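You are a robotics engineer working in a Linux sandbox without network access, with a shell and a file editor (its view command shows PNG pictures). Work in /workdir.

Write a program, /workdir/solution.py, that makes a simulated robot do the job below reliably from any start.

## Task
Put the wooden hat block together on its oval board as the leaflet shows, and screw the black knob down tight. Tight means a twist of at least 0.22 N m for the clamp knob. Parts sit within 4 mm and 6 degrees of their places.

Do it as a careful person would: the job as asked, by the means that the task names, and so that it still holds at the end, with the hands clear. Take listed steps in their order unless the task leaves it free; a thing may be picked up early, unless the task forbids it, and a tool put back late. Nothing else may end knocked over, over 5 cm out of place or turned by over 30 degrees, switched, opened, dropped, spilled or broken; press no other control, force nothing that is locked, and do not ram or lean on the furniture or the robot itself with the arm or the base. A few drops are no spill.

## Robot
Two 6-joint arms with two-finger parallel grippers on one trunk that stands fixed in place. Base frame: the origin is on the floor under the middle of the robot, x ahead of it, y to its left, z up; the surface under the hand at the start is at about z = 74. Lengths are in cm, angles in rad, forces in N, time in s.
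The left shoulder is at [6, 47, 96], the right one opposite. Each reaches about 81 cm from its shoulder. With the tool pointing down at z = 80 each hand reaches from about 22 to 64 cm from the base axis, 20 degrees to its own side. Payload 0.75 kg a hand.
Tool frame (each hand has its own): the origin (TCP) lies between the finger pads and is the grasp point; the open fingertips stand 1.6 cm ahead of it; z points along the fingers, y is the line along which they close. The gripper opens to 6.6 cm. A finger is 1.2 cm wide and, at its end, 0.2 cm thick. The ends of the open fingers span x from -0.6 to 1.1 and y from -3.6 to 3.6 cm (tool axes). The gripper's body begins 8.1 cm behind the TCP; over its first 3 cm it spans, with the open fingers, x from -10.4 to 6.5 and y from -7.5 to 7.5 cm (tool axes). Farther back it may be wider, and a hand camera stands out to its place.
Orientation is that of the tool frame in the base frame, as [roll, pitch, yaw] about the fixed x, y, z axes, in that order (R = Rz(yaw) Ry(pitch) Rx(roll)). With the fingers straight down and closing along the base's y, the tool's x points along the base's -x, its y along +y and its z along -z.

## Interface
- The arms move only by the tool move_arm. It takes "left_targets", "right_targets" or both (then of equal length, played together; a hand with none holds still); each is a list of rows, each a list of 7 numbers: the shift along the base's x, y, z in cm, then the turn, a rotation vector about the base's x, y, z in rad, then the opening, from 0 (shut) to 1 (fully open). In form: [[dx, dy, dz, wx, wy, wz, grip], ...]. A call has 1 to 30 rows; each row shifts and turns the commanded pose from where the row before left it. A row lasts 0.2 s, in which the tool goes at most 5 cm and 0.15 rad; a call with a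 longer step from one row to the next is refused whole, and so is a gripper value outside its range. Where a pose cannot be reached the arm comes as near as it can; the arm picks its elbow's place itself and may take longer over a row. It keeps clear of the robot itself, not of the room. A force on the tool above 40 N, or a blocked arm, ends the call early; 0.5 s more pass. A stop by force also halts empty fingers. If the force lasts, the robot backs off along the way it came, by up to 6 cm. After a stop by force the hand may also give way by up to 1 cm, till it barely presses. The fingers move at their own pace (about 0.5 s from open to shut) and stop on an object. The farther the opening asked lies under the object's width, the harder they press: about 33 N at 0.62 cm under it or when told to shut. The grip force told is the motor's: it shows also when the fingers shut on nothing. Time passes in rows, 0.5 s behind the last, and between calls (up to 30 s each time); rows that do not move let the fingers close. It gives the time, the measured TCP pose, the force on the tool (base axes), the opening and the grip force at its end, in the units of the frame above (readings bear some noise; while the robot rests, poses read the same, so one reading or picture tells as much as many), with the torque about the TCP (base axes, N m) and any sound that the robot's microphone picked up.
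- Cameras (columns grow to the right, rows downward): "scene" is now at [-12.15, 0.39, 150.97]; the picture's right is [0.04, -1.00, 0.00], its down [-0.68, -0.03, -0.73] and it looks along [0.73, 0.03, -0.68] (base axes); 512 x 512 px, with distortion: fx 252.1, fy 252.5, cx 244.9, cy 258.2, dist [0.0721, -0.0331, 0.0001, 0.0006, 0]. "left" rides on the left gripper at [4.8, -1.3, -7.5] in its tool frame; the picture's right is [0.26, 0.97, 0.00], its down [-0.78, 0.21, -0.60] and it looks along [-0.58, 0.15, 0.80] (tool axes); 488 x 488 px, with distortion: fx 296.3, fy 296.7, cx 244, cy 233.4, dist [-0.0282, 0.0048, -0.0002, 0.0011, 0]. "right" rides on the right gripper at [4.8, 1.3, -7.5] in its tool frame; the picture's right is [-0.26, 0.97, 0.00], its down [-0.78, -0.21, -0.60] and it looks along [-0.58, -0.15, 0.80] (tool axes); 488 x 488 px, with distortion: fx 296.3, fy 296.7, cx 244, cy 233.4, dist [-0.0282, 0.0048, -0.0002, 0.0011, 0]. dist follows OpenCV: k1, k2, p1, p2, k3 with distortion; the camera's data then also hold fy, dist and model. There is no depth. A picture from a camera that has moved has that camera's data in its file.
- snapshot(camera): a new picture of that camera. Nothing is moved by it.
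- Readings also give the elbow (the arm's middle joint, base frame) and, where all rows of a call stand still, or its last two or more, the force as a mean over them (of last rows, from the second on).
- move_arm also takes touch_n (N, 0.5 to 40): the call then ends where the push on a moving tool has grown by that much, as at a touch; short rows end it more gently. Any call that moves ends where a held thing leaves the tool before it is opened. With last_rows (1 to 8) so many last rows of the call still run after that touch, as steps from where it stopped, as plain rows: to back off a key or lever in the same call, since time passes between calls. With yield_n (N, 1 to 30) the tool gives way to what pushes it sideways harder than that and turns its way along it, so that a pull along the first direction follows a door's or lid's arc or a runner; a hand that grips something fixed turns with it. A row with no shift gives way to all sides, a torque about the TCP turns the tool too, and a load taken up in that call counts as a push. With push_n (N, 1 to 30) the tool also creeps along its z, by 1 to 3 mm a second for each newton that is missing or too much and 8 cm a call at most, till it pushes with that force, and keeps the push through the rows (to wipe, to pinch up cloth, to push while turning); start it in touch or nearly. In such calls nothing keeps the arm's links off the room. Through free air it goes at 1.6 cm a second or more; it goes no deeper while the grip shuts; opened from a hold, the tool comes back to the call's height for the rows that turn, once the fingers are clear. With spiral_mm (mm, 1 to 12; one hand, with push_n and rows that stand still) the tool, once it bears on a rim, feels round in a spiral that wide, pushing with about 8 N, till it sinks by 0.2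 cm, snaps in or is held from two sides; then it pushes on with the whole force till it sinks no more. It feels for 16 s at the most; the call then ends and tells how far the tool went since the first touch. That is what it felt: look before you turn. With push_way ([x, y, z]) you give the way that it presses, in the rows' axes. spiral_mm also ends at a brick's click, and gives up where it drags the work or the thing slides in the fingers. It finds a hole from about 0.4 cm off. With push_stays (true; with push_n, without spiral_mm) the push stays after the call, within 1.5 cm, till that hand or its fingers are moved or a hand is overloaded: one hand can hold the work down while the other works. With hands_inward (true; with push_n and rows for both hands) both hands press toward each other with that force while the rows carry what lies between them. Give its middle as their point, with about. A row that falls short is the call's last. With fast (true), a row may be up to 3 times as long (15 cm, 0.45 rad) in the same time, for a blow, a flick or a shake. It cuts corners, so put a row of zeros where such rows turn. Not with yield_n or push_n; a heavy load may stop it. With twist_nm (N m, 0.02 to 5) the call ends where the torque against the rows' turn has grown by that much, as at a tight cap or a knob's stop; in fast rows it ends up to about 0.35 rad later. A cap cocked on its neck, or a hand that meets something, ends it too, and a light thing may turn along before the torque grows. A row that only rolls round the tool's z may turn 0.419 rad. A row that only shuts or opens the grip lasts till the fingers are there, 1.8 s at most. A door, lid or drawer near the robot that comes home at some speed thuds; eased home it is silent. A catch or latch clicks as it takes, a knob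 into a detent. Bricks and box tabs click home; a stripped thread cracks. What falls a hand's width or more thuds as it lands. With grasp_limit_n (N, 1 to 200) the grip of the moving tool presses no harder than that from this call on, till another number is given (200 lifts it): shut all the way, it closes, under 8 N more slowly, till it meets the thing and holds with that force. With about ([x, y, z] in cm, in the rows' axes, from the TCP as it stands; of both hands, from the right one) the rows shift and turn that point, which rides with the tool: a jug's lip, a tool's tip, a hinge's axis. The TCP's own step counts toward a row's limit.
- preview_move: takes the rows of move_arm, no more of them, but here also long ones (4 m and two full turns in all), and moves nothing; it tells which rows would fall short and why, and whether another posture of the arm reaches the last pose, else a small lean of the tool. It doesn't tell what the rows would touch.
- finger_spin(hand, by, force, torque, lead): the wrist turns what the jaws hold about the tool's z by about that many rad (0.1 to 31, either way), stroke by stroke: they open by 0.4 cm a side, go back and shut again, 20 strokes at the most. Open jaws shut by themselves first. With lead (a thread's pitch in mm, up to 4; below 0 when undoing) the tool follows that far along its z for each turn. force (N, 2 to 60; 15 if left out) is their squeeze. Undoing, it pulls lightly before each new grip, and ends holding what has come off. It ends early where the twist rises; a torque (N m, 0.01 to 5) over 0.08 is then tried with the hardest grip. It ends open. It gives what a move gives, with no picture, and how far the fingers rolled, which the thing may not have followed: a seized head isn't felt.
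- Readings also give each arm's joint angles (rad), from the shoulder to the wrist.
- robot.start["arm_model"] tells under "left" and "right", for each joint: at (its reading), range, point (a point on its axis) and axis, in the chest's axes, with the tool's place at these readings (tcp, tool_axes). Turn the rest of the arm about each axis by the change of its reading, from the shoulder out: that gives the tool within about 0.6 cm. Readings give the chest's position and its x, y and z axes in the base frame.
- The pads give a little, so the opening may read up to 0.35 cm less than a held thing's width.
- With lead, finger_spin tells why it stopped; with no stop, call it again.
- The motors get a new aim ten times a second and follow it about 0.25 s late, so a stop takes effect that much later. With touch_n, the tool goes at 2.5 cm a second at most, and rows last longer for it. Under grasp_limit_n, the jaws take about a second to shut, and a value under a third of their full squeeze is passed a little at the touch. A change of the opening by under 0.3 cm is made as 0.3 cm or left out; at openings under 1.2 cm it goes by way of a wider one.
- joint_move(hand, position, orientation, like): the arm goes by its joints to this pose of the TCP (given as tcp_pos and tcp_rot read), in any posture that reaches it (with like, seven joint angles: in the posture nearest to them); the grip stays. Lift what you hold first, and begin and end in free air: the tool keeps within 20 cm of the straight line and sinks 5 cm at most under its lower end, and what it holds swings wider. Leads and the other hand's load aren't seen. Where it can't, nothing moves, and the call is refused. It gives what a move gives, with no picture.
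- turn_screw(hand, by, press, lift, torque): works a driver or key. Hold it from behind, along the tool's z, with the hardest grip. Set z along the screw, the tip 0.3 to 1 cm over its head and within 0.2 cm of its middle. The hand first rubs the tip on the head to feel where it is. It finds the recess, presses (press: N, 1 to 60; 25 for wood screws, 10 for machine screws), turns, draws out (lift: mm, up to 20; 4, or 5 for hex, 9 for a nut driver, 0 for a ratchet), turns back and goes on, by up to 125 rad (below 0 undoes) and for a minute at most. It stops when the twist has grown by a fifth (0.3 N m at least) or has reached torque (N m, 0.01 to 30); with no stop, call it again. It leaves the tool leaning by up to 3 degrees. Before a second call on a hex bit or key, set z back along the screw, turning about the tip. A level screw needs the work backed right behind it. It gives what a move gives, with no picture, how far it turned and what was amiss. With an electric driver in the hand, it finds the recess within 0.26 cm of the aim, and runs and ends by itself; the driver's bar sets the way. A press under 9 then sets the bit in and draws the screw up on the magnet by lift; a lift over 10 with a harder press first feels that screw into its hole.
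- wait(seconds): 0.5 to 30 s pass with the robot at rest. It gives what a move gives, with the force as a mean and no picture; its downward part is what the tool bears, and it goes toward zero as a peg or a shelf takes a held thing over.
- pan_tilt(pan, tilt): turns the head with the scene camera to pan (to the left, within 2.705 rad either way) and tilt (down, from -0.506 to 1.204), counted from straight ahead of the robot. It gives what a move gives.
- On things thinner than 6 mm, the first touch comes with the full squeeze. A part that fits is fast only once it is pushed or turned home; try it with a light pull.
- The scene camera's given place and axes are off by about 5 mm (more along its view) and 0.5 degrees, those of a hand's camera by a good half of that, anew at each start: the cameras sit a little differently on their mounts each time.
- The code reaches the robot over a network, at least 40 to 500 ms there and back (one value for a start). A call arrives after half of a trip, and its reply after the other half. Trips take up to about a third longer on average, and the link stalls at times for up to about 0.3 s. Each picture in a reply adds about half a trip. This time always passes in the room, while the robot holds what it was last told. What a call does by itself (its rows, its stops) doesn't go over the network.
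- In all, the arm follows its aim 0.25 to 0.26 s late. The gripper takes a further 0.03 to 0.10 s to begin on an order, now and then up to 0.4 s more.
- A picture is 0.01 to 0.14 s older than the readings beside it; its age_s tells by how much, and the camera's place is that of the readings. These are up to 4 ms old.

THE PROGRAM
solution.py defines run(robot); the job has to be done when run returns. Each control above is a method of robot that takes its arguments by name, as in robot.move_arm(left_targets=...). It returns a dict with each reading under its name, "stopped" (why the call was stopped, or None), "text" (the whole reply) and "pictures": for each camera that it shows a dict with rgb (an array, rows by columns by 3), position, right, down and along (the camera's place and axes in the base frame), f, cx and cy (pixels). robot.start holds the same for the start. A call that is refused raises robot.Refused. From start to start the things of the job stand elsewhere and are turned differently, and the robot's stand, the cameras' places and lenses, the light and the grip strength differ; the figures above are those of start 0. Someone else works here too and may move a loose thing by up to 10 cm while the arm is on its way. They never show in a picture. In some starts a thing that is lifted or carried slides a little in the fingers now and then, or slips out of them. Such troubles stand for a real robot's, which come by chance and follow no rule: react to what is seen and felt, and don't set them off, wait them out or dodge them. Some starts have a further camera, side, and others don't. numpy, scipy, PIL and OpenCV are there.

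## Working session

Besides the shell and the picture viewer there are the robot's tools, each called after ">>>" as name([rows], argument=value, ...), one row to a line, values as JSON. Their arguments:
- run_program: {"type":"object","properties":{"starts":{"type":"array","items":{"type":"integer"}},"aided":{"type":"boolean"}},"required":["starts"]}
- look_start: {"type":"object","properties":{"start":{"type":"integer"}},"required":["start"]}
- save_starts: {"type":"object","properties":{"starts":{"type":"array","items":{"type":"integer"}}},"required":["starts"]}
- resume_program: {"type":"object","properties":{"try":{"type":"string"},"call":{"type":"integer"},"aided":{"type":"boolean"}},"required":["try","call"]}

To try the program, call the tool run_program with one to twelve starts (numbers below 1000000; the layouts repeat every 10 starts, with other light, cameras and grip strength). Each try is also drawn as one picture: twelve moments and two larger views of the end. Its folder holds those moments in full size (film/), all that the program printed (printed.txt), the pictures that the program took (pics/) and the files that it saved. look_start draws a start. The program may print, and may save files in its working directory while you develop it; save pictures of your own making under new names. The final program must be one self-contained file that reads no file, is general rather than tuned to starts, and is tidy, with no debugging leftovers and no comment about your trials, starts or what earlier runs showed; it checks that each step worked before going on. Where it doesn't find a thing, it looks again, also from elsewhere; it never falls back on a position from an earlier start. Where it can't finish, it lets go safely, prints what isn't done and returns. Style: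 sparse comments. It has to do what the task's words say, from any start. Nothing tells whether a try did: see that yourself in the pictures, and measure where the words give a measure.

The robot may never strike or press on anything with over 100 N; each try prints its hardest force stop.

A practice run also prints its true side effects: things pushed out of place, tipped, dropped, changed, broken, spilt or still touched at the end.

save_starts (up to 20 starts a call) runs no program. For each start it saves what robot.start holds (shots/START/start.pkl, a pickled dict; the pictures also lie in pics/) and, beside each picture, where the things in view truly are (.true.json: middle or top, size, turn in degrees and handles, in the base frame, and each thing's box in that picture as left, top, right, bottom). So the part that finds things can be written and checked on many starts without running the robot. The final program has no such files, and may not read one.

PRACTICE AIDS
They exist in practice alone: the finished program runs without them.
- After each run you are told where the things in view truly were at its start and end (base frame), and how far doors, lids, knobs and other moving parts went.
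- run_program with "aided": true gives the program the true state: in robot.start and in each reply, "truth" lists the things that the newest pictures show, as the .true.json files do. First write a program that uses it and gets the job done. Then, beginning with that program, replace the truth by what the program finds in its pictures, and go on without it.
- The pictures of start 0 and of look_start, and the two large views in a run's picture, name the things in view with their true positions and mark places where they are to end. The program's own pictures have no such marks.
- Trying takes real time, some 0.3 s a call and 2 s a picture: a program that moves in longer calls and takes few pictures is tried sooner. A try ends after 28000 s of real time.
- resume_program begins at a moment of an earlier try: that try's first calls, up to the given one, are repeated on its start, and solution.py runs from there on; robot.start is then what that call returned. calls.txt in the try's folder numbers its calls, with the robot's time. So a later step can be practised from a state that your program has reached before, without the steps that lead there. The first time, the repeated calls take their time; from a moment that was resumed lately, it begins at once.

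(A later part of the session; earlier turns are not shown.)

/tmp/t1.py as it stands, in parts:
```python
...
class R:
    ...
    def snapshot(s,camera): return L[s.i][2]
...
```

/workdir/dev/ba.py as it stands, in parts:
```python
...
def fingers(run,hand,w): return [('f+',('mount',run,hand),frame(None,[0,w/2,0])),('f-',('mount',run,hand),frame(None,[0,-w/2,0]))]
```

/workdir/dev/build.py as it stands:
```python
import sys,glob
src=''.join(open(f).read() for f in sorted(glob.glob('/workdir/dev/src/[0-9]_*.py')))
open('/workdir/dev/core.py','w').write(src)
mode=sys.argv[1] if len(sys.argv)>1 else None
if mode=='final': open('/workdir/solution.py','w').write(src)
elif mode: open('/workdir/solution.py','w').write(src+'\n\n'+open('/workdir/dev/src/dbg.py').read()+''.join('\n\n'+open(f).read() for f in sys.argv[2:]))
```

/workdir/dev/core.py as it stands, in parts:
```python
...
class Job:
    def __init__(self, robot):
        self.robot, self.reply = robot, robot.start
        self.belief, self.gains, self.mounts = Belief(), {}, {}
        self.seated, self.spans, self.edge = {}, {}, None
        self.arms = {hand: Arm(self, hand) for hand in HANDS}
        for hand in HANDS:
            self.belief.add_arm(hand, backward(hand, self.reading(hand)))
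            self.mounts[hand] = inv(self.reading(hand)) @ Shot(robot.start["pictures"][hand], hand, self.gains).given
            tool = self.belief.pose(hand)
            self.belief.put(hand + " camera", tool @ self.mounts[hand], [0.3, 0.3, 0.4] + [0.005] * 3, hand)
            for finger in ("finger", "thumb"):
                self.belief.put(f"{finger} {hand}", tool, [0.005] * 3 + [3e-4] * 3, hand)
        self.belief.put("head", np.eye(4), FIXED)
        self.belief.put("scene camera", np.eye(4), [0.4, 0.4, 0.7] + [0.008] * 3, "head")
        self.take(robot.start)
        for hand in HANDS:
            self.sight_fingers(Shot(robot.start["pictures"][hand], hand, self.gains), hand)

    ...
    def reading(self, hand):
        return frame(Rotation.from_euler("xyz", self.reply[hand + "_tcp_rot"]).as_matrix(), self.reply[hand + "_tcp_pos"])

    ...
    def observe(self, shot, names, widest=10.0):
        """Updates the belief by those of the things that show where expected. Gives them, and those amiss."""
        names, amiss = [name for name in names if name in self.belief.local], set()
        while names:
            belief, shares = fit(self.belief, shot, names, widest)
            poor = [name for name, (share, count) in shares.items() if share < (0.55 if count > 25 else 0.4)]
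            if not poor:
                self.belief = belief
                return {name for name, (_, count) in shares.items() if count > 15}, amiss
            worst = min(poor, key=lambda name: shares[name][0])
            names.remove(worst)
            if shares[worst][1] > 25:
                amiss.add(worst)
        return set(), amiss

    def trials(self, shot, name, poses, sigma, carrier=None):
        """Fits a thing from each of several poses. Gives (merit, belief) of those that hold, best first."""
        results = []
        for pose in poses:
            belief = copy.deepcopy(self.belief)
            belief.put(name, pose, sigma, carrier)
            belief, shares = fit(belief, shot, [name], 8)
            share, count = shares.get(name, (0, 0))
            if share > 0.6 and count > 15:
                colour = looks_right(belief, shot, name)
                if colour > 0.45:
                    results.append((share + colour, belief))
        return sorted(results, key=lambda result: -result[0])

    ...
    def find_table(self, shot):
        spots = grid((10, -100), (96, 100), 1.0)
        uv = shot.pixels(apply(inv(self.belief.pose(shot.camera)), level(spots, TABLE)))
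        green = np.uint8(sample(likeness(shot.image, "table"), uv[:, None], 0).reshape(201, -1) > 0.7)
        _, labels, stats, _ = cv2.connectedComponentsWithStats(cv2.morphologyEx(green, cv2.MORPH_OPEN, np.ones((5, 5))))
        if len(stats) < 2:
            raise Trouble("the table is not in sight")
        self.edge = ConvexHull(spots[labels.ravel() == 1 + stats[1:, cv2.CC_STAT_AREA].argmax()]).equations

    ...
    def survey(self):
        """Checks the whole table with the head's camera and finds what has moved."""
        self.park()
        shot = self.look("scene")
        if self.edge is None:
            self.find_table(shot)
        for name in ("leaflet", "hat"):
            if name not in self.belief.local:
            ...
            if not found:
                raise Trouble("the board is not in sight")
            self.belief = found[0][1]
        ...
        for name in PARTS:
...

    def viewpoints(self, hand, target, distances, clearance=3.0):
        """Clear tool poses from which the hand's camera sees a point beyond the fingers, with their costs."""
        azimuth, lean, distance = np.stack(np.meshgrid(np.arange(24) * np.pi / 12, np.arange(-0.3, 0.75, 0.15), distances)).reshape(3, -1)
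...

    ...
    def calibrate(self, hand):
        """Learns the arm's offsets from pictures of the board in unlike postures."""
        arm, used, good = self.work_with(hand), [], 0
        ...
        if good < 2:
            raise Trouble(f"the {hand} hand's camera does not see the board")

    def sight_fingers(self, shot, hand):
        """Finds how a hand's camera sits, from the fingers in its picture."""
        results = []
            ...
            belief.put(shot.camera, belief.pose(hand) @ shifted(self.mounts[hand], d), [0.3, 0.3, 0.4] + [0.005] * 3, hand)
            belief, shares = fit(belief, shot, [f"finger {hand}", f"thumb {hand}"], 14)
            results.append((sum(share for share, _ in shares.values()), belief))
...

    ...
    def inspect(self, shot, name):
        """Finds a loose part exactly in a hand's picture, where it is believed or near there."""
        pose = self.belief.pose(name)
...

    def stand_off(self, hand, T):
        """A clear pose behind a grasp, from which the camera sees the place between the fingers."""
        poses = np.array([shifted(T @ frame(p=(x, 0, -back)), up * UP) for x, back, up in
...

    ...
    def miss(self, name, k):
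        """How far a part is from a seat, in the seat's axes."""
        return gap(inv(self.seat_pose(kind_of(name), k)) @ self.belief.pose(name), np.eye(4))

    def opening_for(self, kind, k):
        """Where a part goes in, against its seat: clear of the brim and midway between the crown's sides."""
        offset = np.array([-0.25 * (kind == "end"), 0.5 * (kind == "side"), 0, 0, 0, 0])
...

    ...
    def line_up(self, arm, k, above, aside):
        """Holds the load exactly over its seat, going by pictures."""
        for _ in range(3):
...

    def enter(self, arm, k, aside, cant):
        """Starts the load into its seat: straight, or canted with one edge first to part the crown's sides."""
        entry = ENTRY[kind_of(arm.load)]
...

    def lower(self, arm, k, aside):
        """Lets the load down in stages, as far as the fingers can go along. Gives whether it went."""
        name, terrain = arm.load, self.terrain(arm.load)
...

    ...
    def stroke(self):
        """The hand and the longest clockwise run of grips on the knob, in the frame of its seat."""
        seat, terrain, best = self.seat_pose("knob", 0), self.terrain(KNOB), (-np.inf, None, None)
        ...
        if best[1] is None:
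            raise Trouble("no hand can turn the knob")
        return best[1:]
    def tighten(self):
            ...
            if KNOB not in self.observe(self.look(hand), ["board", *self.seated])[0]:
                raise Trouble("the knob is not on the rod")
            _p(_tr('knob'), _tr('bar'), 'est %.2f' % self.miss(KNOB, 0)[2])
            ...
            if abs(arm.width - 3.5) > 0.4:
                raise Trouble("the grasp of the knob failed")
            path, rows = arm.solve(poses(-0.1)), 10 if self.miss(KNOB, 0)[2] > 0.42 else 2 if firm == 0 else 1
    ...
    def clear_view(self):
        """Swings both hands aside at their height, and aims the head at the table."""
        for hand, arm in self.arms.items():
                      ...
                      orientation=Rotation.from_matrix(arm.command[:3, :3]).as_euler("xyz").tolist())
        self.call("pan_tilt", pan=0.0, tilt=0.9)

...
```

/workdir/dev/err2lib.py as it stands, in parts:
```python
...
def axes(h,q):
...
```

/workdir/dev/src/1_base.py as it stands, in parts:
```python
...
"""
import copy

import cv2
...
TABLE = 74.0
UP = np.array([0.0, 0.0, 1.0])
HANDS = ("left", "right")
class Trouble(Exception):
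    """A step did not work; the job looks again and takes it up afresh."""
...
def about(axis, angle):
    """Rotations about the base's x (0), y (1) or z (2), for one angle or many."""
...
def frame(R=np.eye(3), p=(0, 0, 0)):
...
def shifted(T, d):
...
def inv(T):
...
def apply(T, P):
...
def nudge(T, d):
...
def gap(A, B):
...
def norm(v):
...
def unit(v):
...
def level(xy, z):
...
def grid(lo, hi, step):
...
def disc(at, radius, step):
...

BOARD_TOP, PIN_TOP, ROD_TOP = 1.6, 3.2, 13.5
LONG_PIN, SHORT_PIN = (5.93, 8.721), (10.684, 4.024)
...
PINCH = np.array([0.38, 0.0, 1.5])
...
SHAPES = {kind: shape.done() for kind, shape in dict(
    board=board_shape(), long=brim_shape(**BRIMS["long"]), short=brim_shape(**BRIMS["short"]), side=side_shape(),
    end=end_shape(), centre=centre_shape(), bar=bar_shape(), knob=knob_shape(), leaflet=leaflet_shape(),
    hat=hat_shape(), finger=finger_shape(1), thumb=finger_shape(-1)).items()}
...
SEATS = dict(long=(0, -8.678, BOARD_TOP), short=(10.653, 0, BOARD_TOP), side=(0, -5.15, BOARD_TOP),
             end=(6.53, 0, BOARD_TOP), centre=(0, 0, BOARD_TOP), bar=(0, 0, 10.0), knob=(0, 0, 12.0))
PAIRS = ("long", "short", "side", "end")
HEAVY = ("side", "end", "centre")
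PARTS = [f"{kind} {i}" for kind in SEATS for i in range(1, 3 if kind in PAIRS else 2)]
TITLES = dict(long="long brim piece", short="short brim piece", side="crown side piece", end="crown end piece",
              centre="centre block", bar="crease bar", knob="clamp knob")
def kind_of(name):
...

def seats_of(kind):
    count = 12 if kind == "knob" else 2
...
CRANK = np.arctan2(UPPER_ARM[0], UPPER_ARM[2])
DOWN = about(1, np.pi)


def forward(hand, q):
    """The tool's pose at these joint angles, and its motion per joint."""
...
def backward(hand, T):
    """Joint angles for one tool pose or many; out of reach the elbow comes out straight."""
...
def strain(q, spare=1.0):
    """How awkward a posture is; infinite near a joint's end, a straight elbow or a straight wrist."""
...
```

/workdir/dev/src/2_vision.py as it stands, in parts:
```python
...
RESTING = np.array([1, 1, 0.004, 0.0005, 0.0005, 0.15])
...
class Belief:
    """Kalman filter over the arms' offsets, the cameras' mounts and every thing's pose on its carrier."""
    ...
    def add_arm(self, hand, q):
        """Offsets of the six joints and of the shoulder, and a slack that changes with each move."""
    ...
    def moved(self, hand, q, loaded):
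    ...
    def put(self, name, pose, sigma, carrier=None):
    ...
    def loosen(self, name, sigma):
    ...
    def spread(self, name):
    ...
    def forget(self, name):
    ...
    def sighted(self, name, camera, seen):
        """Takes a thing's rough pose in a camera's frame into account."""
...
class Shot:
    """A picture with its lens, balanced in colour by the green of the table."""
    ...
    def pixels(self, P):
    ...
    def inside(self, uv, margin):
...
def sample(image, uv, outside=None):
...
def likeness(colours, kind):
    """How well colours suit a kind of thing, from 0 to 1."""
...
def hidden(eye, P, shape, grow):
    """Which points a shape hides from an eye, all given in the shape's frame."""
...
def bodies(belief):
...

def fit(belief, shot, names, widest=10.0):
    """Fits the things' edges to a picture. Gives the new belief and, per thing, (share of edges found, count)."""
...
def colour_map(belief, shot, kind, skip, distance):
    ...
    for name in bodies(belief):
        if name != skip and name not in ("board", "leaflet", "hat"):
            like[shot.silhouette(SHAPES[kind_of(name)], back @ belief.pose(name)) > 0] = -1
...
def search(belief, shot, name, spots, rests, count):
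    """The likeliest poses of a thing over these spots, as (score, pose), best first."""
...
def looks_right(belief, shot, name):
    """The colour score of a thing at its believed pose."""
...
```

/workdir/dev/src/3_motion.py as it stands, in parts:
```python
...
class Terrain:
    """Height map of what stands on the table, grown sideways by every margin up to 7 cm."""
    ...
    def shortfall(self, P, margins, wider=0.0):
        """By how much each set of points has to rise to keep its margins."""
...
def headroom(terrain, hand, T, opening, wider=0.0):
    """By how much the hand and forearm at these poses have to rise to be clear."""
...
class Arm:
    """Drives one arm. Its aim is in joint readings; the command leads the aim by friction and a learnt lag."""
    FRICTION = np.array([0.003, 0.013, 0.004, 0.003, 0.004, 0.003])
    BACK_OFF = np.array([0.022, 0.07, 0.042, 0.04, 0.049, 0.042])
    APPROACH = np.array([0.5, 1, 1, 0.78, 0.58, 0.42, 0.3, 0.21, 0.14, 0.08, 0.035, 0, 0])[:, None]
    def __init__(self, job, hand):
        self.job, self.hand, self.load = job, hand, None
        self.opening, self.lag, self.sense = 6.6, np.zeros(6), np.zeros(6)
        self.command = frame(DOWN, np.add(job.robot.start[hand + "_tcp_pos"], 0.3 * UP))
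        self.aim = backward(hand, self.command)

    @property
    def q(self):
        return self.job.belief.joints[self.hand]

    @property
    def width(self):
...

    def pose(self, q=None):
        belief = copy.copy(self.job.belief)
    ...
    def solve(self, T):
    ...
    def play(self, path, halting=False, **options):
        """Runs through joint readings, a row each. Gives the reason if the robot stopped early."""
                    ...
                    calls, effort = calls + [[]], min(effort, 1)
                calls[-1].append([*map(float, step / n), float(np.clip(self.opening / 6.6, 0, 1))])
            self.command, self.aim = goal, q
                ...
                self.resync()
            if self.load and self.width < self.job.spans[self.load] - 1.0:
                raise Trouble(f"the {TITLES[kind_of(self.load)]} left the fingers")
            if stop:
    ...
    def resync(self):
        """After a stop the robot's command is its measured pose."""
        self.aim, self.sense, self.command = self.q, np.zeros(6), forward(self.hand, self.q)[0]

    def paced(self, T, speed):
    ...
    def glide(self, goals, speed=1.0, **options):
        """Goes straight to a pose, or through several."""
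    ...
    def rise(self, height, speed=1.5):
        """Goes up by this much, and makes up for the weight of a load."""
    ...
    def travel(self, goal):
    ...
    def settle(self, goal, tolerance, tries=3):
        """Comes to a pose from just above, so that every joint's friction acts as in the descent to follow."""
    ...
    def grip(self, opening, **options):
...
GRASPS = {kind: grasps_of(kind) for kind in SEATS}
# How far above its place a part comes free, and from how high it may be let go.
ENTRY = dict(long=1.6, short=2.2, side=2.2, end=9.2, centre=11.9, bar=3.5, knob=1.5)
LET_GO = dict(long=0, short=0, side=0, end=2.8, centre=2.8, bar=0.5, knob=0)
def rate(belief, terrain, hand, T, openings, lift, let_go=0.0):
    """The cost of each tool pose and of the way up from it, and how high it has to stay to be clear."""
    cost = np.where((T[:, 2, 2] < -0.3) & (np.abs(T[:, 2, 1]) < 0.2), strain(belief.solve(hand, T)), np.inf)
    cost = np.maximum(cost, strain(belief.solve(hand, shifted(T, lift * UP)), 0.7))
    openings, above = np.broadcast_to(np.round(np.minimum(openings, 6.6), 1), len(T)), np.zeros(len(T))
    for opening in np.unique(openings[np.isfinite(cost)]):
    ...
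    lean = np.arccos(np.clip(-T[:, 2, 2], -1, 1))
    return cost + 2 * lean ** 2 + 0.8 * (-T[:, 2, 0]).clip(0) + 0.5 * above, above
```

```bash
cd /workdir; cat dev/mock.py; ls runs | tail -30; ls shots | head -40
```

```text
import sys; sys.path.insert(0,'/workdir/dev')
from plansim import *
import core, traceback
def mock(job):
    job.rows=0; job.looks=0
    def call(control,**k):
        for h,arm in job.arms.items():
            if h+'_targets' in k:
                job.rows+=len(k[h+'_targets'])+2.5; job.belief.joints[h]=arm.aim.copy()
                w=arm.opening if arm.opening>0 else job.want
                job.reply[h+'_grip_width']=w
        job.reply.update(stopped=None,text=''); return job.reply
    job.reply=dict(job.reply); job.call=call
    def look(c): job.looks+=1
    job.look=look; job.observe=lambda shot,names,*a:(set(names),set()); job.inspect=lambda *a:None
    job.watch=lambda arm:(look(0),(set(),set()))[1]; job.survey=lambda *a:(look(0),job.park())
    P=job.plan
    def plan(name,k):
        r=P(name,k)
        if r[1]: job.want=GRASPS[kind_of(name)][1][r[2]]-.1
        return r
    job.plan=plan
if __name__=='__main__':
  for a in sys.argv[1:]:
    start=int(a)%10; job=world(start); mock(job); t=time.time(); out=[]
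    if int(a)>=100:
        rng=np.random.default_rng(int(a))
        for n in PARTS:
            for _ in range(20):
                T=job.belief.pose(n); T=shifted(frame(about(2,rng.normal(0,.4))@T[:3,:3],T[:3,3]),np.r_[rng.uniform(-5,5,2),0])
                sk=apply(T,SHAPES[kind_of(n)].skin)
                if job.terrain(n).shortfall(sk*(1,1,0)+TABLE*UP,np.zeros(len(sk)),2)<.1 and job.on_table(sk[:,:2],1).all() and min(norm(T[:2,3]-s[:2]) for s in SHOULDERS.values())<74:
                    job.belief.put(n,T,RESTING); break
    job.clear_view()
    for kind in SEATS:
        n=0
        while sum(kind_of(x)==kind for x in job.seated)<(2 if kind in PAIRS else 1):
            n+=1
            try:
                if n>6: raise Trouble('loop')
                job.step(kind)
            except Trouble as e:
                tb=[f.name for f in traceback.extract_tb(sys.exc_info()[2])][2:-1]
                name=next((a.load for a in job.arms.values() if a.load),None) or [x for x in PARTS if kind_of(x)==kind and x not in job.seated][0]
                out.append(f'{name}@{job.belief.pose(name)[:2,3].round()}: {e} {tb}')
                for h,arm in job.arms.items(): arm.load=None; side=np.sign(SHOULDERS[h][1]); arm.aim=job.belief.joints[h]=arm.solve(frame(about(2,.2*side)@DOWN,(27,56*side,108))); arm.resync()
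                k=job.free_seats(kind)[0]; job.belief.put(name,job.seat_pose(kind,k),FREE,'board'); job.seated[name]=k
    print(a,'robot %.0fs'%(job.rows*.2),'looks',job.looks,'cpu %.0fs'%(time.time()-t),out,flush=True)
002_start1
003_start4
004_start0
005_start4
006_start8
007_start8
009_start0
010_start1
011_start1
012_start1
013_start1
014_start1
015_start1
016_start1
017_start1
018_start1
019_start1
020_start1
021_start1
022_start0
022_start1
023_start0
024_start0
025_start0
026_start0
0
1
10
11
12
13
14
15
16
17
18
19
2
20
21
22
23
24
25
26
27
28
29
3
4
5
6
7
8
9
```

```bash
cd /workdir; cat dev/plansim.py; cat dev/logv.py; ls runs/022_start0 | head -30; grep -n "finger_spin\|NOTE" runs/026_start0/printed.txt | head; cat runs/026_start0/printed.txt | grep -v observe | cut -c1-170 | tail -60
```

```text
import sys; sys.path.insert(0,'/workdir/dev')
from logv import *
def world(start,rng=None):
    st=pickle.load(open(f'/workdir/shots/{start}/start.pkl','rb'))
    class R: Refused=Exception
    R.start=st; job=Job(R); 
    things={}
    for s in (start,start+10,start+20):
        for f in glob.glob(f'/workdir/shots/{s}/pics/*.true.json'):
            d=json.load(open(f)); d=d['things'] if isinstance(d,dict) else d
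            for t in d:
                if t['name'] in NAMES and s==start or t['name'] in NAMES and not any(k[0]==t['name'] and norm(np.subtract(k[1:],t['centre'][:2]))<4 for k in things):
                    if not any(k[0]==t['name'] and norm(np.subtract(k[1:],t['centre'][:2]))<4 for k in things): things[(t['name'],*t['centre'][:2])]=t
    cnt={}
    for kind,T in truth_poses(things.values()):
        cnt[kind]=cnt.get(kind,0)+1
        job.belief.put(kind if kind in('board','leaflet') else f'{kind} {cnt[kind]}',T,RESTING)
    by=job.belief.pose('board')[1,3]
    job.belief.put('leaflet',shifted(job.belief.pose('leaflet'),(1.2,0,0)) if 'leaflet' in job.belief.local else frame(about(2,-np.pi/2),(81,by,74)),RESTING)
    job.belief.put('hat',frame(p=(81,by+43,74)),RESTING)
    job.edge=np.array([(-1,0,24),(1,0,-90),(0,1,-66),(0,-1,-50.)])
    return job
def yaw(T): return np.degrees(np.arctan2(T[1,0],T[0,0]))
if __name__=='__main__':
  for start in map(int,sys.argv[1:]):
    job=world(start); B=job.belief.pose('board'); out=[]; t=time.time()
    for kind in SEATS:
        n=0
        while sum(kind_of(x)==kind for x in job.seated)<(2 if kind in PAIRS else 1):
            try: name,k=job.choose(kind)
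            except Trouble:
                name=[x for x in PARTS if kind_of(x)==kind and x not in job.seated][0]; k=job.free_seats(kind)[0]
                T=job.belief.pose(name) if name in job.belief.local else np.eye(4)
                out.append('NONE %s (%.0f %.0f %.0f)'%(name,*T[:2,3],yaw(T))); job.belief.put(name,job.seat_pose(kind,k),FREE,'board'); job.seated[name]=k; continue
            c,h,i,stop=job.plan(name,k); G=GRASPS[kind][0][i]
            out.append('%s%s:%s%.1f/%d%s'%(kind[:2],name[-1],h[0],c,np.degrees(np.arccos(-G[2,2])),('x' if kind=='end' and abs(G[0,1])>.7 else '')+('' if stop is None else '>(%.0f %.0f)'%tuple(stop[:2,3]))))
            n+=1
            if stop is None or n>6: job.belief.put(name,job.seat_pose(kind,k),FREE,'board'); job.seated[name]=k
            else: job.belief.put(name,stop,RESTING)
    print(start,'board (%.0f %.0f %.0f)'%(*B[:2,3],yaw(B)),' '.join(out),'%.0fs'%(time.time()-t),flush=True)
import sys; sys.path.insert(0,'/workdir/dev')
from dtools import *
def load(run):
    d=glob.glob('/workdir/runs/'+(run if '_' in str(run) else '%03d_*'%int(run)))[0]
    return pickle.load(open(d+'/log.pkl','rb'))
def belief_of(v):
    b=Belief(); b.__dict__.update(copy.deepcopy(v[3])); b.P=b.P.astype(float); return b
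def shot_of(L,v,base=0):
    cam=v[2].split()[0]
    for i in range(min(v[0]-base,len(L['log'])-1),-1,-1):
        r=L['log'][i][2]
        if isinstance(r,dict) and cam in (r.get('pictures') or {}): return Shot(r['pictures'][cam],cam,dict(v[4]))
def tile(ims,cols,path):
    h=max(i.shape[0] for i in ims); w=max(i.shape[1] for i in ims)
    out=np.zeros((h*((len(ims)+cols-1)//cols),w*cols,3),np.uint8)
    for k,i in enumerate(ims): out[k//cols*h:k//cols*h+i.shape[0],k%cols*w:k%cols*w+i.shape[1]]=i
    cv2.imwrite(path,out[...,::-1])
if __name__=='__main__':
    L=load(sys.argv[1]); want=[int(a) for a in sys.argv[2].split(',')]; scale=float(sys.argv[3]) if len(sys.argv)>3 else 1.3
    base=L.get('base',0); ims=[]
    for n in want:
        vs=[v for v in L['views'] if v[0]<=n]; v=vs[-1]
        im=overlay(belief_of(v),shot_of(L,v,base),scale=scale); cv2.putText(im,'%d %s'%(v[0],v[1]),(5,20),0,.6,(255,255,0),2); ims.append(im)
    tile(ims,min(len(ims),3 if len(ims)>4 else 2),'/tmp/v.png')
calls.txt
cp_111.pkl
cp_140.pkl
cp_166.pkl
cp_187.pkl
cp_218.pkl
cp_255.pkl
cp_28.pkl
cp_283.pkl
cp_328.pkl
cp_357.pkl
cp_376.pkl
cp_406.pkl
cp_433.pkl
cp_62.pkl
cp_90.pkl
film
film.png
log.pkl
pics
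printed.txt
solution.py
 556 1221.3 turned 7 tw 0.03 3.45 (0.08 0.25 -0.04 | 0.5 -0.3 0.8)
 557 1222.5 turned 9 tw 0.06 3.45 (0.13 0.22 -0.02 | 0.6 -0.4 0.7)
 558 1223.6 turned 11 tw 0.13 3.45 (0.16 0.17 -0.03 | 0.5 -0.4 0.8)
 559 1224.7 turned 13 tw 0.11 3.45 (0.17 0.15 -0.04 | 0.3 -0.5 0.6)
 560 1225.8 turned 15 tw 0.11 3.45 (0.18 0.10 -0.04 | 0.1 -0.7 0.6)
 561 1226.9 turned 17 tw 0.06 3.45 (0.17 0.00 -0.05 | 0.0 -0.7 0.7)
 562 1228.1 turned 19 tw 0.04 3.45 (0.11 -0.01 -0.05 | -0.0 -0.7 0.4)
 563 1229.2 turned 21 tw 0.08 3.45 (0.07 -0.08 -0.07 | -0.1 -0.8 0.4)
 564 1230.4 turned 23 tw 0.04 3.44 (0.04 -0.10 -0.08 | -0.2 -1.0 0.5)
 565 1231.6 turned 25 tw 0.06 3.44 (0.01 -0.11 -0.08 | -0.2 -0.8 0.2)
 566 1232.8 turned 27 tw 0.05 3.44 (-0.07 -0.10 -0.09 | -0.2 -0.9 0.1)
 567 1233.9 turned 29 tw 0.00 3.44 (-0.10 -0.09 -0.08 | -0.4 -0.9 -0.1)
 568 1235.2 turned 31 tw 0.08 3.44 (-0.15 -0.05 -0.10 | -0.3 -0.6 0.3)
 569 1236.4 turned 33 tw 0.07 3.44 (-0.16 -0.04 -0.09 | -0.1 -0.5 0.3)
 570 1237.5 turned 35 tw 0.04 3.44 (-0.18 0.00 -0.12 | 0.0 -0.3 0.4)
 571 1238.7 turned 37 tw 0.09 3.44 (-0.18 0.05 -0.12 | 0.0 -0.1 0.1)
 572 1239.8 turned 39 tw 0.15 3.44 (-0.20 0.09 -0.12 | 0.2 0.1 0.9)
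 573 1241.3   grip 5.60 -> 5.64 0.1
 574 1242.8   glide (-0.26 0.27 -0.37 | 0.6 0.6 -0.2) F [0.4, -0.5, -4.9]
 574 1242.8   rise (-0.26 0.27 -0.37 | 0.6 0.6 -0.2) lag [  2.  -7. -32.   4.  15.   9.]
 577 1252.5 [(86.2, -133.0)] [(84.2, 170.0)] est 0.19
 578 1256.4   settle 1 (0.00 0.07 0.25 | 0.0 0.0 0.2) lag [  2.  -7. -32.   4.  15.   9.]
 579 1258.1   glide (-0.01 0.15 0.13 | 0.1 0.0 0.2) F [0.6, -1.1, 2.3]
 580 1259.6   grip 0.00 -> 3.42 33.0
 581 1260.8 turned 1 tw 0.43 3.42 (-0.04 0.13 0.18 | 0.2 0.0 2.7)
 583 1262.5   later [-0.06, 0.18, 0.35] [(86.2, -147.0)]
 584 1263.9 turned 3 tw 0.32 3.42 (-0.01 0.34 0.17 | 0.5 0.0 2.4)
 586 1265.6   later [-0.05, -0.21, 0.19] [(86.2, -150.0)]
 587 1267.1 turned 5 tw 0.52 3.45 (0.05 0.54 0.17 | 0.8 0.2 3.7)
 589 1268.8   later [-0.21, -0.37, 0.46] [(86.2, -154.0)]
 590 1270.5   grip 5.60 -> 5.55 0.0
 591 1272.1   glide (-0.15 0.39 -0.47 | 1.3 0.6 0.2) F [0.7, -0.3, -5.2]
 591 1272.1   rise (-0.15 0.39 -0.47 | 1.3 0.6 0.2) lag [  2.  -7. -32.   4.  15.   9.]
 593 1274.2 [(86.2, -154.0)] [(84.2, 170.0)] est 0.19
 594 1278.1   settle 1 (-0.00 0.12 0.08 | 0.3 -0.1 0.2) lag [  2.  -7. -32.   4.  15.   9.]
 595 1279.9   glide (-0.03 0.17 0.12 | 0.3 -0.1 0.2) F [1.3, -0.8, 2.6]
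 596 1281.4   grip 0.00 -> 3.46 32.7
 597 1282.3 turned 1 tw 0.38 3.49 (-0.05 0.20 0.13 | 0.2 0.2 2.7)
 599 1284.0   later [0.02, -0.03, 0.34] [(86.2, -154.0)]
 600 1285.8   grip 5.60 -> 5.58 0.1
 601 1287.4   glide (-0.23 0.31 -0.48 | 1.1 0.8 0.1) F [0.4, -0.2, -3.8]
 601 1287.4   rise (-0.23 0.31 -0.49 | 1.0 0.8 0.1) lag [  2.  -7. -32.   4.  15.   9.]
 603 1288.6 [(86.2, -154.0)] [(84.2, 170.0)] est 0.17
 605 1295.8   settle 2 (-0.09 0.05 0.26 | -0.2 -0.4 -0.2) lag [ -0.  -7. -35.   5.  11.  11.]
 606 1297.5   glide (0.06 0.01 0.13 | -0.2 -0.4 -0.2) F [1.5, -1.3, 2.1]
 607 1299.0   grip 0.00 -> 3.46 32.9
 608 1300.0 turned 1 tw 0.41 3.48 (0.01 0.07 0.05 | -0.0 -0.3 2.4)
 610 1301.9   later [-0.05, -0.13, 0.34] [(86.2, -155.0)]
 611 1303.1 turned 2 tw 0.26 3.45 (0.00 0.08 0.03 | 0.0 -0.3 1.4)
 613 1304.8   later [0.07, -0.09, 0.22] [(86.2, -155.0)]
 614 1306.1 turned 3 tw 0.48 3.44 (-0.04 0.14 0.02 | 0.1 -0.1 3.1)
 616 1307.8   later [-0.11, -0.31, 0.41] [(86.2, -156.0)]
 617 1309.2 turned 4 tw 0.43 3.45 (-0.02 0.12 0.03 | 0.2 -0.1 2.8)
 619 1310.9   later [-0.04, 0.2, 0.29] [(86.2, -156.0)]
 620 1312.8   grip 5.60 -> 5.55 0.0
 621 1314.3   glide (-0.18 0.21 -0.26 | 0.8 0.6 -0.2) F [-0.1, -0.6, -3.8]
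 621 1314.3   rise (-0.18 0.21 -0.26 | 0.8 0.6 -0.2) lag [ -0.  -7. -35.   5.  11.  11.]
 623 1319.0 survey leaflet(79.1 9.0 74.0 -92) hat(80.6 52.5 74.0 0) board(46.3 9.5 74.0 170) 
 623 1319.0 [(86.2, -156.0)]
 623 1319.0 END real 521 cpu 7
```

View /workdir/start0/pics/000_scene.png

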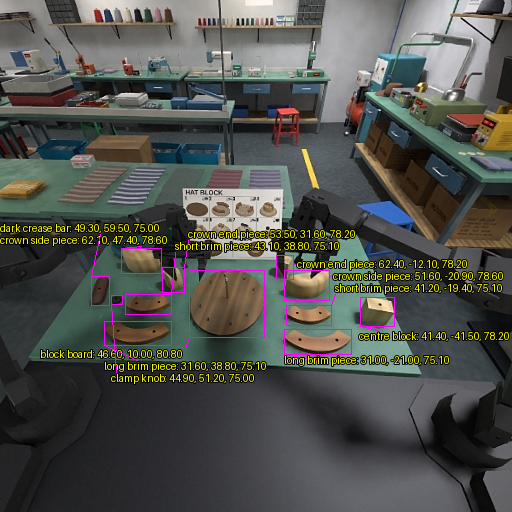

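```bash
cd /workdir; cp -r dev/src /tmp/src_old; mkdir -p dev/old; cp dev/src/4_job.py dev/old/4_job_v1.py
python - <<'EOF'
import re
def sub(path, old, new):
    s=open(path).read(); assert s.count(old)==1,(path,old,s.count(old)); open(path,'w').write(s.replace(old,new))
B='dev/src/1_base.py'; V='dev/src/2_vision.py'; M='dev/src/3_motion.py'
sub(B,"BOARD_TOP, PIN_TOP, ROD_TOP = 1.6, 3.2, 13.5","FEET, BOARD_TOP, PIN_TOP, ROD_TOP = 0.2, 1.6, 3.2, 13.3")
sub(B,'''def seats_of(kind):''','''def title(name):
    return TITLES[kind_of(name)]


def seats_of(kind):''')
sub(V,'''        if name != skip and name not in ("board", "leaflet", "hat"):''','''        if name not in (skip, "board", "leaflet", "hat") and belief.carrier[name] != skip:''')
sub(V,'''def fit(belief, shot, names, widest=10.0):''','''def in_view(belief, shot, name):
    """The share of a thing that lies in a picture with nothing before it."""
    C, P = belief.pose(shot.camera), apply(belief.pose(name), SHAPES[kind_of(name)].skin)
    free = shot.inside(shot.pixels(apply(inv(C), P)), 4)
    for other in set(bodies(belief)) - {name, "board"}:
        back = inv(belief.pose(other))
        free &= ~hidden(apply(back, C[:3, 3]), apply(back, P), SHAPES[kind_of(other)], 0)
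    return free.mean()


def fit(belief, shot, names, widest=10.0):''')
sub(M,'''    BACK_OFF =''','''    SAG = np.array([0, -0.015, -0.012, 0, 0.004, 0])
    BACK_OFF =''')
sub(M,'''        self.job, self.hand, self.load = job, hand, None
        self.opening, self.lag, self.sense = 6.6, np.zeros(6), np.zeros(6)
''','''        self.job, self.hand, self.load, self.span, self.in_step = job, hand, None, 0, False
        self.opening, self.lag, self.sense = 6.6, self.SAG, np.zeros(6)
''')
sub(M,'''    def pose(self, q=None):''','''    @property
    def holds(self):
        return self.width > self.span - 1.0

    def pose(self, q=None):''')
sub(M,'''            if self.load and self.width < self.job.spans[self.load] - 1.0:
                raise Trouble(f"the {TITLES[kind_of(self.load)]} left the fingers")''','''            if self.load and not self.holds:
                raise Trouble(f"the {title(self.load)} left the fingers")''')
sub(M,'''        self.aim, self.sense, self.command = self.q, np.zeros(6), forward(self.hand, self.q)[0]
''','''        self.aim, self.sense, self.command, self.in_step = self.q, np.zeros(6), forward(self.hand, self.q)[0], False

    def restate(self):
        """Sets the robot's command exactly to the one reckoned here."""
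        with contextlib.suppress(self.job.robot.Refused):
            self.job.call("joint_move", hand=self.hand, position=self.command[:3, 3].tolist(),
                          orientation=Rotation.from_matrix(self.command[:3, :3]).as_euler("xyz").tolist(),
                          like=self.job.reply[self.hand + "_joint angles"])
        self.in_step = True
''')
sub(B,"import copy\n","import contextlib\nimport copy\n")
sub(M,"ENTRY = dict(long=1.6, short=2.2, side=2.2, end=9.2, centre=11.9, bar=3.5, knob=1.5)","ENTRY = dict(long=1.6, short=2.2, side=2.2, end=9.2, centre=11.7, bar=3.3, knob=1.65)")
EOF
cat > dev/src/4_job.py <<'EOF'


# ---------------------------------------------------------------- finding things

FIXED = [1e-3] * 3 + [1e-4] * 3
MOUNT = [0.3, 0.3, 0.4] + [0.005] * 3
FREE = np.array([0.2, 0.2, 0.2, 0.03, 0.03, 0.03])
SETTLING = np.array([0.2, 0.2, 0.15, 0.01, 0.01, 0.025])
SEATED = np.array([0.15, 0.15, 0.02, 0.001, 0.001, 0.015])
FLAT = np.array([1, 1, 0, 0, 0, 1])
KNOB = "knob 1"

# Ways to lie once fallen over: the axis of the fall and its angle in quarter turns.
FALLS = dict(side=((0, -1), (0, 1)), end=((1, -1), (1, 1), (0, 1), (0, -1)), centre=((0, 1), (1, 1)))


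def rests(kind, fallen=False):
    turns = [np.eye(3)] + [about(axis, quarters * np.pi / 2) for axis, quarters in FALLS.get(kind, ()) if fallen]
    return [frame(R, UP * (TABLE + FEET * (kind == "board") - (SHAPES[kind].A @ R[2]).min())) for R in turns]


class Watcher:
    """Keeps the belief up with the readings and the pictures."""

    def __init__(self, robot):
        self.robot, self.reply = robot, robot.start
        self.belief, self.gains, self.mounts, self.edge = Belief(), {}, {}, None
        self.seated, self.dropped, self.refuted, self.last_seen, self.checked = {}, set(), [], {}, True
        self.arms = {hand: Arm(self, hand) for hand in HANDS}
        shots = {hand: Shot(robot.start["pictures"][hand], hand, self.gains) for hand in HANDS}
        for hand in HANDS:
            self.belief.add_arm(hand, backward(hand, self.reading(hand)))
            self.mounts[hand] = inv(self.reading(hand)) @ shots[hand].given
            tool = self.belief.pose(hand)
            self.belief.put(hand + " camera", tool @ self.mounts[hand], MOUNT, hand)
            for finger in ("finger", "thumb"):
                self.belief.put(f"{finger} {hand}", tool, [0.005] * 3 + [3e-4] * 3, hand)
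        self.belief.put("head", np.eye(4), FIXED)
        self.belief.put("scene camera", np.eye(4), [0.4, 0.4, 0.7] + [0.008] * 3, "head")
        self.take(robot.start)
        for hand in HANDS:
            self.sight_fingers(shots[hand], hand)

    def reading(self, hand):
        turn = Rotation.from_euler("xyz", self.reply[hand + "_tcp_rot"])
        return frame(turn.as_matrix(), self.reply[hand + "_tcp_pos"])

    def take(self, reply):
        self.reply = reply
        for hand, arm in self.arms.items():
            self.belief.moved(hand, backward(hand, self.reading(hand)), arm.load)
            for finger, sign in (("finger", 1), ("thumb", -1)):
                self.belief.local[f"{finger} {hand}"] = frame(p=(0, sign * arm.width / 2, 0))

    def call(self, control, **arguments):
        self.take(getattr(self.robot, control)(**arguments))
        return self.reply

    def look(self, camera):
        shot = Shot(self.robot.snapshot(camera=camera)["pictures"][camera], camera, self.gains)
        if camera in HANDS:
            self.belief.moved(camera, backward(camera, shot.given @ inv(self.mounts[camera])), self.arms[camera].load)
        else:
            self.belief.local["head"] = shot.given
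        return shot

    # ------------------------------------------------------------ what is known

    def lost(self):
        return [name for name in PARTS if name not in self.belief.local]

    def loose(self):
        return [name for name in PARTS if name in self.belief.local and name not in self.seated]

    def lose(self, name):
        self.last_seen[name] = self.belief.pose(name)[:2, 3]
        self.belief.forget(name)
        self.seated.pop(name, None)

    def free_seats(self, kind):
        taken = [k for name, k in self.seated.items() if kind_of(name) == kind]
        return [k for k in range(len(seats_of(kind))) if k not in taken]

    def seat_pose(self, kind, k):
        return self.belief.pose("board") @ seats_of(kind)[k]

    def miss(self, name, k):
        """How far a part is from a seat, in the seat's axes."""
        return gap(inv(self.seat_pose(kind_of(name), k)) @ self.belief.pose(name), np.eye(4))

    def in_place(self, name):
        miss = self.miss(name, self.seated[name])
        if name == KNOB:
            return norm(miss[:2]) < 0.4 and miss[2] < 1.1 and norm(miss[3:5]) < 0.1
        return norm(miss[:3]) < 0.35 and norm(miss[3:]) < (0.06 if kind_of(name) == "bar" else 0.085)

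    def on_table(self, xy, margin):
        return np.all(xy @ self.edge[:, :2].T + self.edge[:, 2] < -margin, -1)

    def terrain(self, *without, built=False):
        """What stands in the way now, or once the brim and the crown are built."""
        things = [(SHAPES[kind_of(name)], self.belief.pose(name)) for name in bodies(self.belief)
                  if name not in without and self.belief.carrier[name] not in HANDS]
        return Terrain(things + [(SHAPES[kind], self.seat_pose(kind, k)) for kind in PAIRS for k in (0, 1) if built])

    # ------------------------------------------------------------ within one picture

    def observe(self, shot, names, widest=10.0):
        """Updates the belief by those of the things that show where expected. Gives them, and those amiss."""
        names, amiss = [name for name in names if name in self.belief.local], set()
        while names:
            belief, shares = fit(self.belief, shot, names, widest)
            poor = [name for name, (share, count) in shares.items() if share < (0.55 if count > 25 else 0.4)]
            if not poor:
                self.belief = belief
                return {name for name, (_, count) in shares.items() if count > 15}, amiss
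            worst = min(poor, key=lambda name: shares[name][0])
            names.remove(worst)
            if shares[worst][1] > 25:
                amiss.add(worst)
        return set(), amiss

    def trials(self, shot, name, poses, sigma, carrier=None):
        """Fits a thing from each of several poses. Gives (merit, belief) of those that hold, best first."""
        results = []
        for pose in poses:
            belief = copy.deepcopy(self.belief)
            belief.put(name, pose, sigma, carrier)
            belief, shares = fit(belief, shot, [name, *self.seated] if name == "board" else [name], 8)
            count = sum(count for _, count in shares.values())
            share = sum(share * count for share, count in shares.values()) / max(count, 1)
            if share > 0.6 and count > 15:
                colour = looks_right(belief, shot, name)
                if colour > 0.45:
                    results.append((share + colour, belief))
        return sorted(results, key=lambda result: -result[0])

    def candidates(self, shot, name, count, at=None, radius=None):
        """Poses that a thing may have by its colour, anywhere on the table or near a point."""
        step = 1.5 if name in ("board", "leaflet", "hat") and at is None else 0.8
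        spots = grid((15, -90), (100, 90), step) if at is None else disc(at, radius, step)
        spots = spots[self.on_table(spots, -8 if name == "hat" else 0)]
        if not len(spots):
            return []
        return [pose for _, pose in search(self.belief, shot, name, spots, rests(kind_of(name), name in self.dropped), count)]

    def find_table(self, shot):
        spots = grid((10, -100), (96, 100), 1.0)
        uv = shot.pixels(apply(inv(self.belief.pose(shot.camera)), level(spots, TABLE)))
        green = np.uint8(sample(likeness(shot.image, "table"), uv[:, None], 0).reshape(201, -1) > 0.7)
        _, labels, stats, _ = cv2.connectedComponentsWithStats(cv2.morphologyEx(green, cv2.MORPH_OPEN, np.ones((5, 5))))
        if len(stats) < 2:
            raise Trouble("the table is not in sight")
        self.edge = ConvexHull(spots[labels.ravel() == 1 + stats[1:, cv2.CC_STAT_AREA].argmax()]).equations

    def find_board(self, shot):
        """Finds the board roughly; one that has been moved is taken to be turned only a little."""
        poses, known = self.candidates(shot, "board", 4), "board" in self.belief.local
        if known:
            R = self.belief.pose("board")[:3, :3]
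            poses = [frame(about(2, turn) @ R, pose[:3, 3]) for pose in poses[:2] for turn in np.linspace(-0.6, 0.6, 9)]
        found = self.trials(shot, "board", poses, RESTING)
        if not found:
            raise Trouble("the board is not in sight")
        self.belief, self.checked = found[0][1], not known
        self.belief.loosen("board", RESTING * (0.3, 0.3, 0, 0, 0, 2))

    def sight_board(self, shot, doubt):
        """Finds the board exactly by its rim and pins, when its turn may be off by so much."""
        believed = self.belief.pose("board")
        poses = [frame(about(2, turn) @ believed[:3, :3], pose[:3, 3]) for turn in grid([-doubt], [doubt], 0.08)[:, 0]
                 for pose in self.candidates(shot, "board", 1, believed[:3, 3], 6)[:1]]
        found = self.trials(shot, "board", poses, RESTING * (1, 1, 1, 1, 1, 0.3))
        if not found or found[0][0] < 1.5 - 0.02 * len(self.seated):
            return False
        self.belief.sighted("board", shot.camera, inv(found[0][1].pose(shot.camera)) @ found[0][1].pose("board"))
        return "board" in self.observe(shot, ["board", *self.seated])[0]

    def sight_fingers(self, shot, hand):
        """Finds how a hand's camera sits, from the fingers in its picture."""
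        results = []
        for d in ((0, 0, 0), *np.eye(3) * 0.4, *np.eye(3) * -0.4):
            belief = copy.deepcopy(self.belief)
            belief.put(shot.camera, belief.pose(hand) @ shifted(self.mounts[hand], d), MOUNT, hand)
            belief, shares = fit(belief, shot, [f"finger {hand}", f"thumb {hand}"], 14)
            results.append((sum(share for share, _ in shares.values()), belief))
        self.belief = max(results, key=lambda result: result[0])[1]

    def gather(self, shot, names, at=None, radius=None):
        """Finds lost parts in a picture, the surest first."""
        names, offers = list(names), []
        for kind, name in {kind_of(name): name for name in sorted(names, key=self.dropped.__contains__)}.items():
            for pose in self.candidates(shot, name, 8, at, radius):
                if at is not None or all(kind != other or norm(pose[:2, 3] - xy) > 3 for other, xy in self.refuted):
                    offers += [(kind, merit - looks_right(belief, shot, name), belief.pose(name))
                               for merit, belief in self.trials(shot, name, [pose], RESTING)]
        while offers and names:
            scored = []
            for kind, share, pose in offers:
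                for name in [name for name in names if kind_of(name) == kind][:1]:
                    self.belief.put(name, pose, RESTING)
                    scored.append((share * looks_right(self.belief, shot, name), name, pose))
                    self.belief.forget(name)
            score, name, pose = max(scored, key=lambda offer: offer[0], default=(0, None, None))
            if score < 0.42:
                break
            self.belief.put(name, pose, RESTING)
            names.remove(name)

    def inspect(self, shot, name):
        """Finds a loose part exactly in a hand's picture, where it is believed or near there."""
        pose = self.belief.pose(name)
        turns = np.arange(8) * np.pi / 4 if kind_of(name) == "end" else [0]
        found = self.trials(shot, name, [frame(about(2, t) @ pose[:3, :3], pose[:3, 3]) for t in turns], RESTING * 0.6)
        if not found or found[0][0] < 1.45:
            found += self.trials(shot, name, self.candidates(shot, name, 8, pose[:3, 3], 12), RESTING * 0.6)
        merit, belief = max(found, key=lambda result: result[0], default=(0, None))
        if merit < 1.3:
            self.refuted.append((kind_of(name), pose[:2, 3]))
            self.lose(name)
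            raise Trouble(f"the {title(name)} is not where it was")
        self.belief = belief

    def watch(self, arm):
        """Measures how the load sits in the fingers. Gives whether the board shows as well, where it is believed."""
        name, shot = arm.load, self.look(arm.hand)
        self.belief.loosen(name, FREE * 0.5)
        self.belief.loosen("board", RESTING * 0.04)
        for other in self.seated:
            self.belief.loosen(other, SEATED * (0.3 if kind_of(other) in HEAVY else 0.05))
        seen, amiss = self.observe(shot, [name, "board", *self.seated])
        if name not in seen:
            tool, held, pivot = arm.pose(), self.belief.local[name], frame(p=PINCH)
            poses = [tool @ pivot @ frame(about(1, pitch), (x, 0, z)) @ inv(pivot) @ held
                     for pitch in (0, -0.15, 0.15, -0.35, 0.35, -0.6, 0.6)
                     for x, z in ((0, 0), (0, 0.6), (0.7, 0), (-0.7, 0), (0, -0.6), (0, 1.2))]
            poses += [tool @ held @ frame(about(2, turn)) for turn in (-0.33, -0.17, 0.17, 0.33)]
            found = self.trials(shot, name, poses, FREE * (2, 0.5, 2, 1, 3, 1), arm.hand)
            if not found:
                raise Trouble(f"the {title(name)} sits oddly in the fingers")
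            self.belief = found[0][1]
            seen, amiss = self.observe(shot, [name, "board", *self.seated])
        return len(seen - {name}) > len(amiss - {name})

    def gauge(self, shot, name, k, least=0.6):
        """Measures how a part sits at a seat, down or still hanging. Gives whether it shows there."""
        seat = self.seat_pose(kind_of(name), k)
        aside, best = self.miss(name, k) * FLAT if name in self.belief.local else np.zeros(6), (least, None)
        for height in (0.7, 0, 1.4) if name == KNOB else (0, 0.8, 1.6, 2.4):
            belief = copy.deepcopy(self.belief)
            belief.put(name, seat @ nudge(frame(p=height * UP), aside), SETTLING, "board")
            belief, shares = fit(belief, shot, [name])
            share, count = shares.get(name, (0, 0))
            merit = share - 0.15 * (height > 0 and name != KNOB)
            if count > 20 and merit > best[0]:
                best = merit, belief
        if best[1] is None:
            return False
        self.belief = best[1]
        miss = self.miss(name, k)
        if name != KNOB and miss[2] < 0.35 and norm(miss[3:5]) < 0.05:
            self.belief.put(name, self.seat_pose(kind_of(name), k) @ nudge(np.eye(4), miss * FLAT), SEATED, "board")
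            self.observe(shot, ["board", *self.seated])
        return True


# ---------------------------------------------------------------- looking round

class Scout(Watcher):
    """Moves the head and the empty hands to see things."""

    def clear_view(self):
        """Swings both hands aside at their height, and aims the head at the table."""
        for hand, arm in self.arms.items():
            arm.rise(max(0, 104 - arm.pose()[2, 3]), 3)
            arm.glide(PARKED[hand], 3)
            arm.restate()
        self.call("pan_tilt", pan=0.0, tilt=0.9)

    def park(self, but=None):
        for hand, arm in self.arms.items():
            if hand != but and norm(gap(arm.pose(), PARKED[hand])[:3]) > 4:
                arm.opening = OPEN
                arm.travel(PARKED[hand])
                if not arm.in_step:
                    arm.restate()

    def work_with(self, hand):
        self.park(but=hand)
        return self.arms[hand]

    def survey(self):
        """Checks the whole table with the head's camera and finds what has moved."""
        self.park()
        shot = self.look("scene")
        if self.edge is None:
            self.find_table(shot)
        for name in ("leaflet", "hat"):
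            if name not in self.belief.local:
                for pose in self.candidates(shot, name, 1):
                    self.belief.put(name, pose, RESTING)
        if "board" not in self.observe(shot, ["board", *self.seated])[0]:
            self.find_board(shot)
        for name in self.loose():
            if self.belief.carrier[name] is None and in_view(self.belief, shot, name) > 0.5:
                found = self.trials(shot, name, [self.belief.pose(name)], RESTING * 0.5)
                if not found or looks_right(found[0][1], shot, name) < 0.55:
                    self.lose(name)
                else:
                    self.belief.put(name, found[0][1].pose(name), RESTING * 0.5)
        self.gather(shot, self.lost())

    def viewpoints(self, hand, target, distances):
        """Clear tool poses from which the hand's camera sees a point beyond the fingers, with their costs."""
        ways = np.meshgrid(np.arange(24) * np.pi / 12, np.arange(-0.3, 0.75, 0.15), distances)
        azimuth, lean, distance = np.reshape(ways, (3, -1))
        R, mount = about(2, azimuth) @ about(1, -lean) @ DOWN, self.mounts[hand]
        sight = unit(mount[:3, :3] @ (0, -0.25, 1))
        T = frame(R, target - (R @ sight) * distance[:, None] - R @ mount[:3, 3])
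        cost = strain(self.belief.solve(hand, T)) + (lean - 0.2) ** 2 + 0.05 * np.abs(distance - distances[0])
        clear = np.isfinite(cost) & (headroom(self.terrain(), hand, T, OPEN, 3) < -3)
        return T[clear], cost[clear]

    def views(self, target, distances):
        """Pictures of a point by either hand, the nearer one first."""
        for hand in sorted(HANDS, key=lambda hand: norm(self.arms[hand].pose()[:3, 3] - target)):
            arm, (T, cost) = self.arms[hand], self.viewpoints(hand, target, distances)
            if len(T):
                self.work_with(hand).opening = OPEN
                arm.travel(T[np.argmin(cost + 0.3 * norm(arm.solve(T) - arm.aim))])
                yield self.look(hand)

    def overviews(self):
        """Pictures in which the board has been found."""
        for shot in self.views(self.belief.pose("board")[:3, 3] + 5 * UP, [27, 22, 32]):
            self.belief.loosen("board", RESTING * 0.1)
            if "board" in self.observe(shot, ["board", *self.seated])[0] or self.sight_board(shot, 0.4):
                yield shot

    def calibrate(self, hand):
        """Learns the arm's offsets from pictures of the board in unlike postures."""
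        arm, used, good = self.work_with(hand), [], 0
        for _ in range(7):
            T, cost = self.viewpoints(hand, self.belief.pose("board")[:3, 3], [30, 25, 36])
            if good == 4 or not len(T):
                break
            q = arm.solve(T)
            novelty = np.min([norm((q - old) * (1, 1, 1, 2, 1.5, 0.6)) for old in used], 0) if used else 0
            used.append(q[np.argmin(cost - 1.5 * novelty)])
            arm.travel(arm.pose(used[-1]))
            shot = self.look(hand)
            if good == 0:
                self.sight_fingers(shot, hand)
            good += self.sight_board(shot, 1.5 if self.belief.spread("board")[5] > 0.2 else 0.24)
        if good < 2:
            raise Trouble(f"the {hand} hand's camera does not see the board")

    def hunt(self, name):
        """Looks for a lost part with the hands' cameras, from where it was last seen outward, then in its seats."""
        spots = grid((33, -60), (69, 60), 20)
        spots = spots[self.on_table(spots, 0)]
        if name in self.last_seen:
            spots = np.r_[[self.last_seen[name]], spots[np.argsort(norm(spots - self.last_seen[name]))]]
        for spot in spots:
            for shot in itertools.islice(self.views(np.r_[spot, TABLE + 2], [30, 25, 36]), 1):
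                self.gather(shot, self.lost(), spot, 18)
                if name in self.belief.local:
                    return
        for shot in self.overviews():
            for k in self.free_seats(kind_of(name))[:2]:
                if self.gauge(shot, name, k, 0.75):
                    self.seated[name], self.checked = k, False
                    return
        raise Trouble(f"a {title(name)} is nowhere to be seen")


# ---------------------------------------------------------------- planning

Plan = collections.namedtuple("Plan", "cost hand grasp stop", defaults=(np.inf, None, None, None))


def shortlist(costs):
    """A few of each hand's cheapest grasps."""
    return [Plan(cost[i], hand, i) for hand, cost in zip(HANDS, costs)
            for i in np.argsort(cost)[:12:2] if np.isfinite(cost[i])]


class Planner(Scout):
    """Chooses parts, hands, grasps and stops on the way."""

    def takes(self, name, terrain):
        """The cost, for either hand, of each grasp of a part where it stands."""
        G, widths, own, _ = GRASPS[kind_of(name)]
        poses = self.belief.pose(name) @ G
        return np.array([own + rate(self.belief, terrain, hand, poses, widths + 1.6, 2.5) for hand in HANDS])

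    def gives(self, kind, k, terrain):
        """The cost, for either hand, of each grasp of a part at its seat."""
        G, widths, own, square = GRASPS[kind]
        costs = np.full((2, len(G)), np.inf)
        for cost, hand in zip(costs, HANDS):
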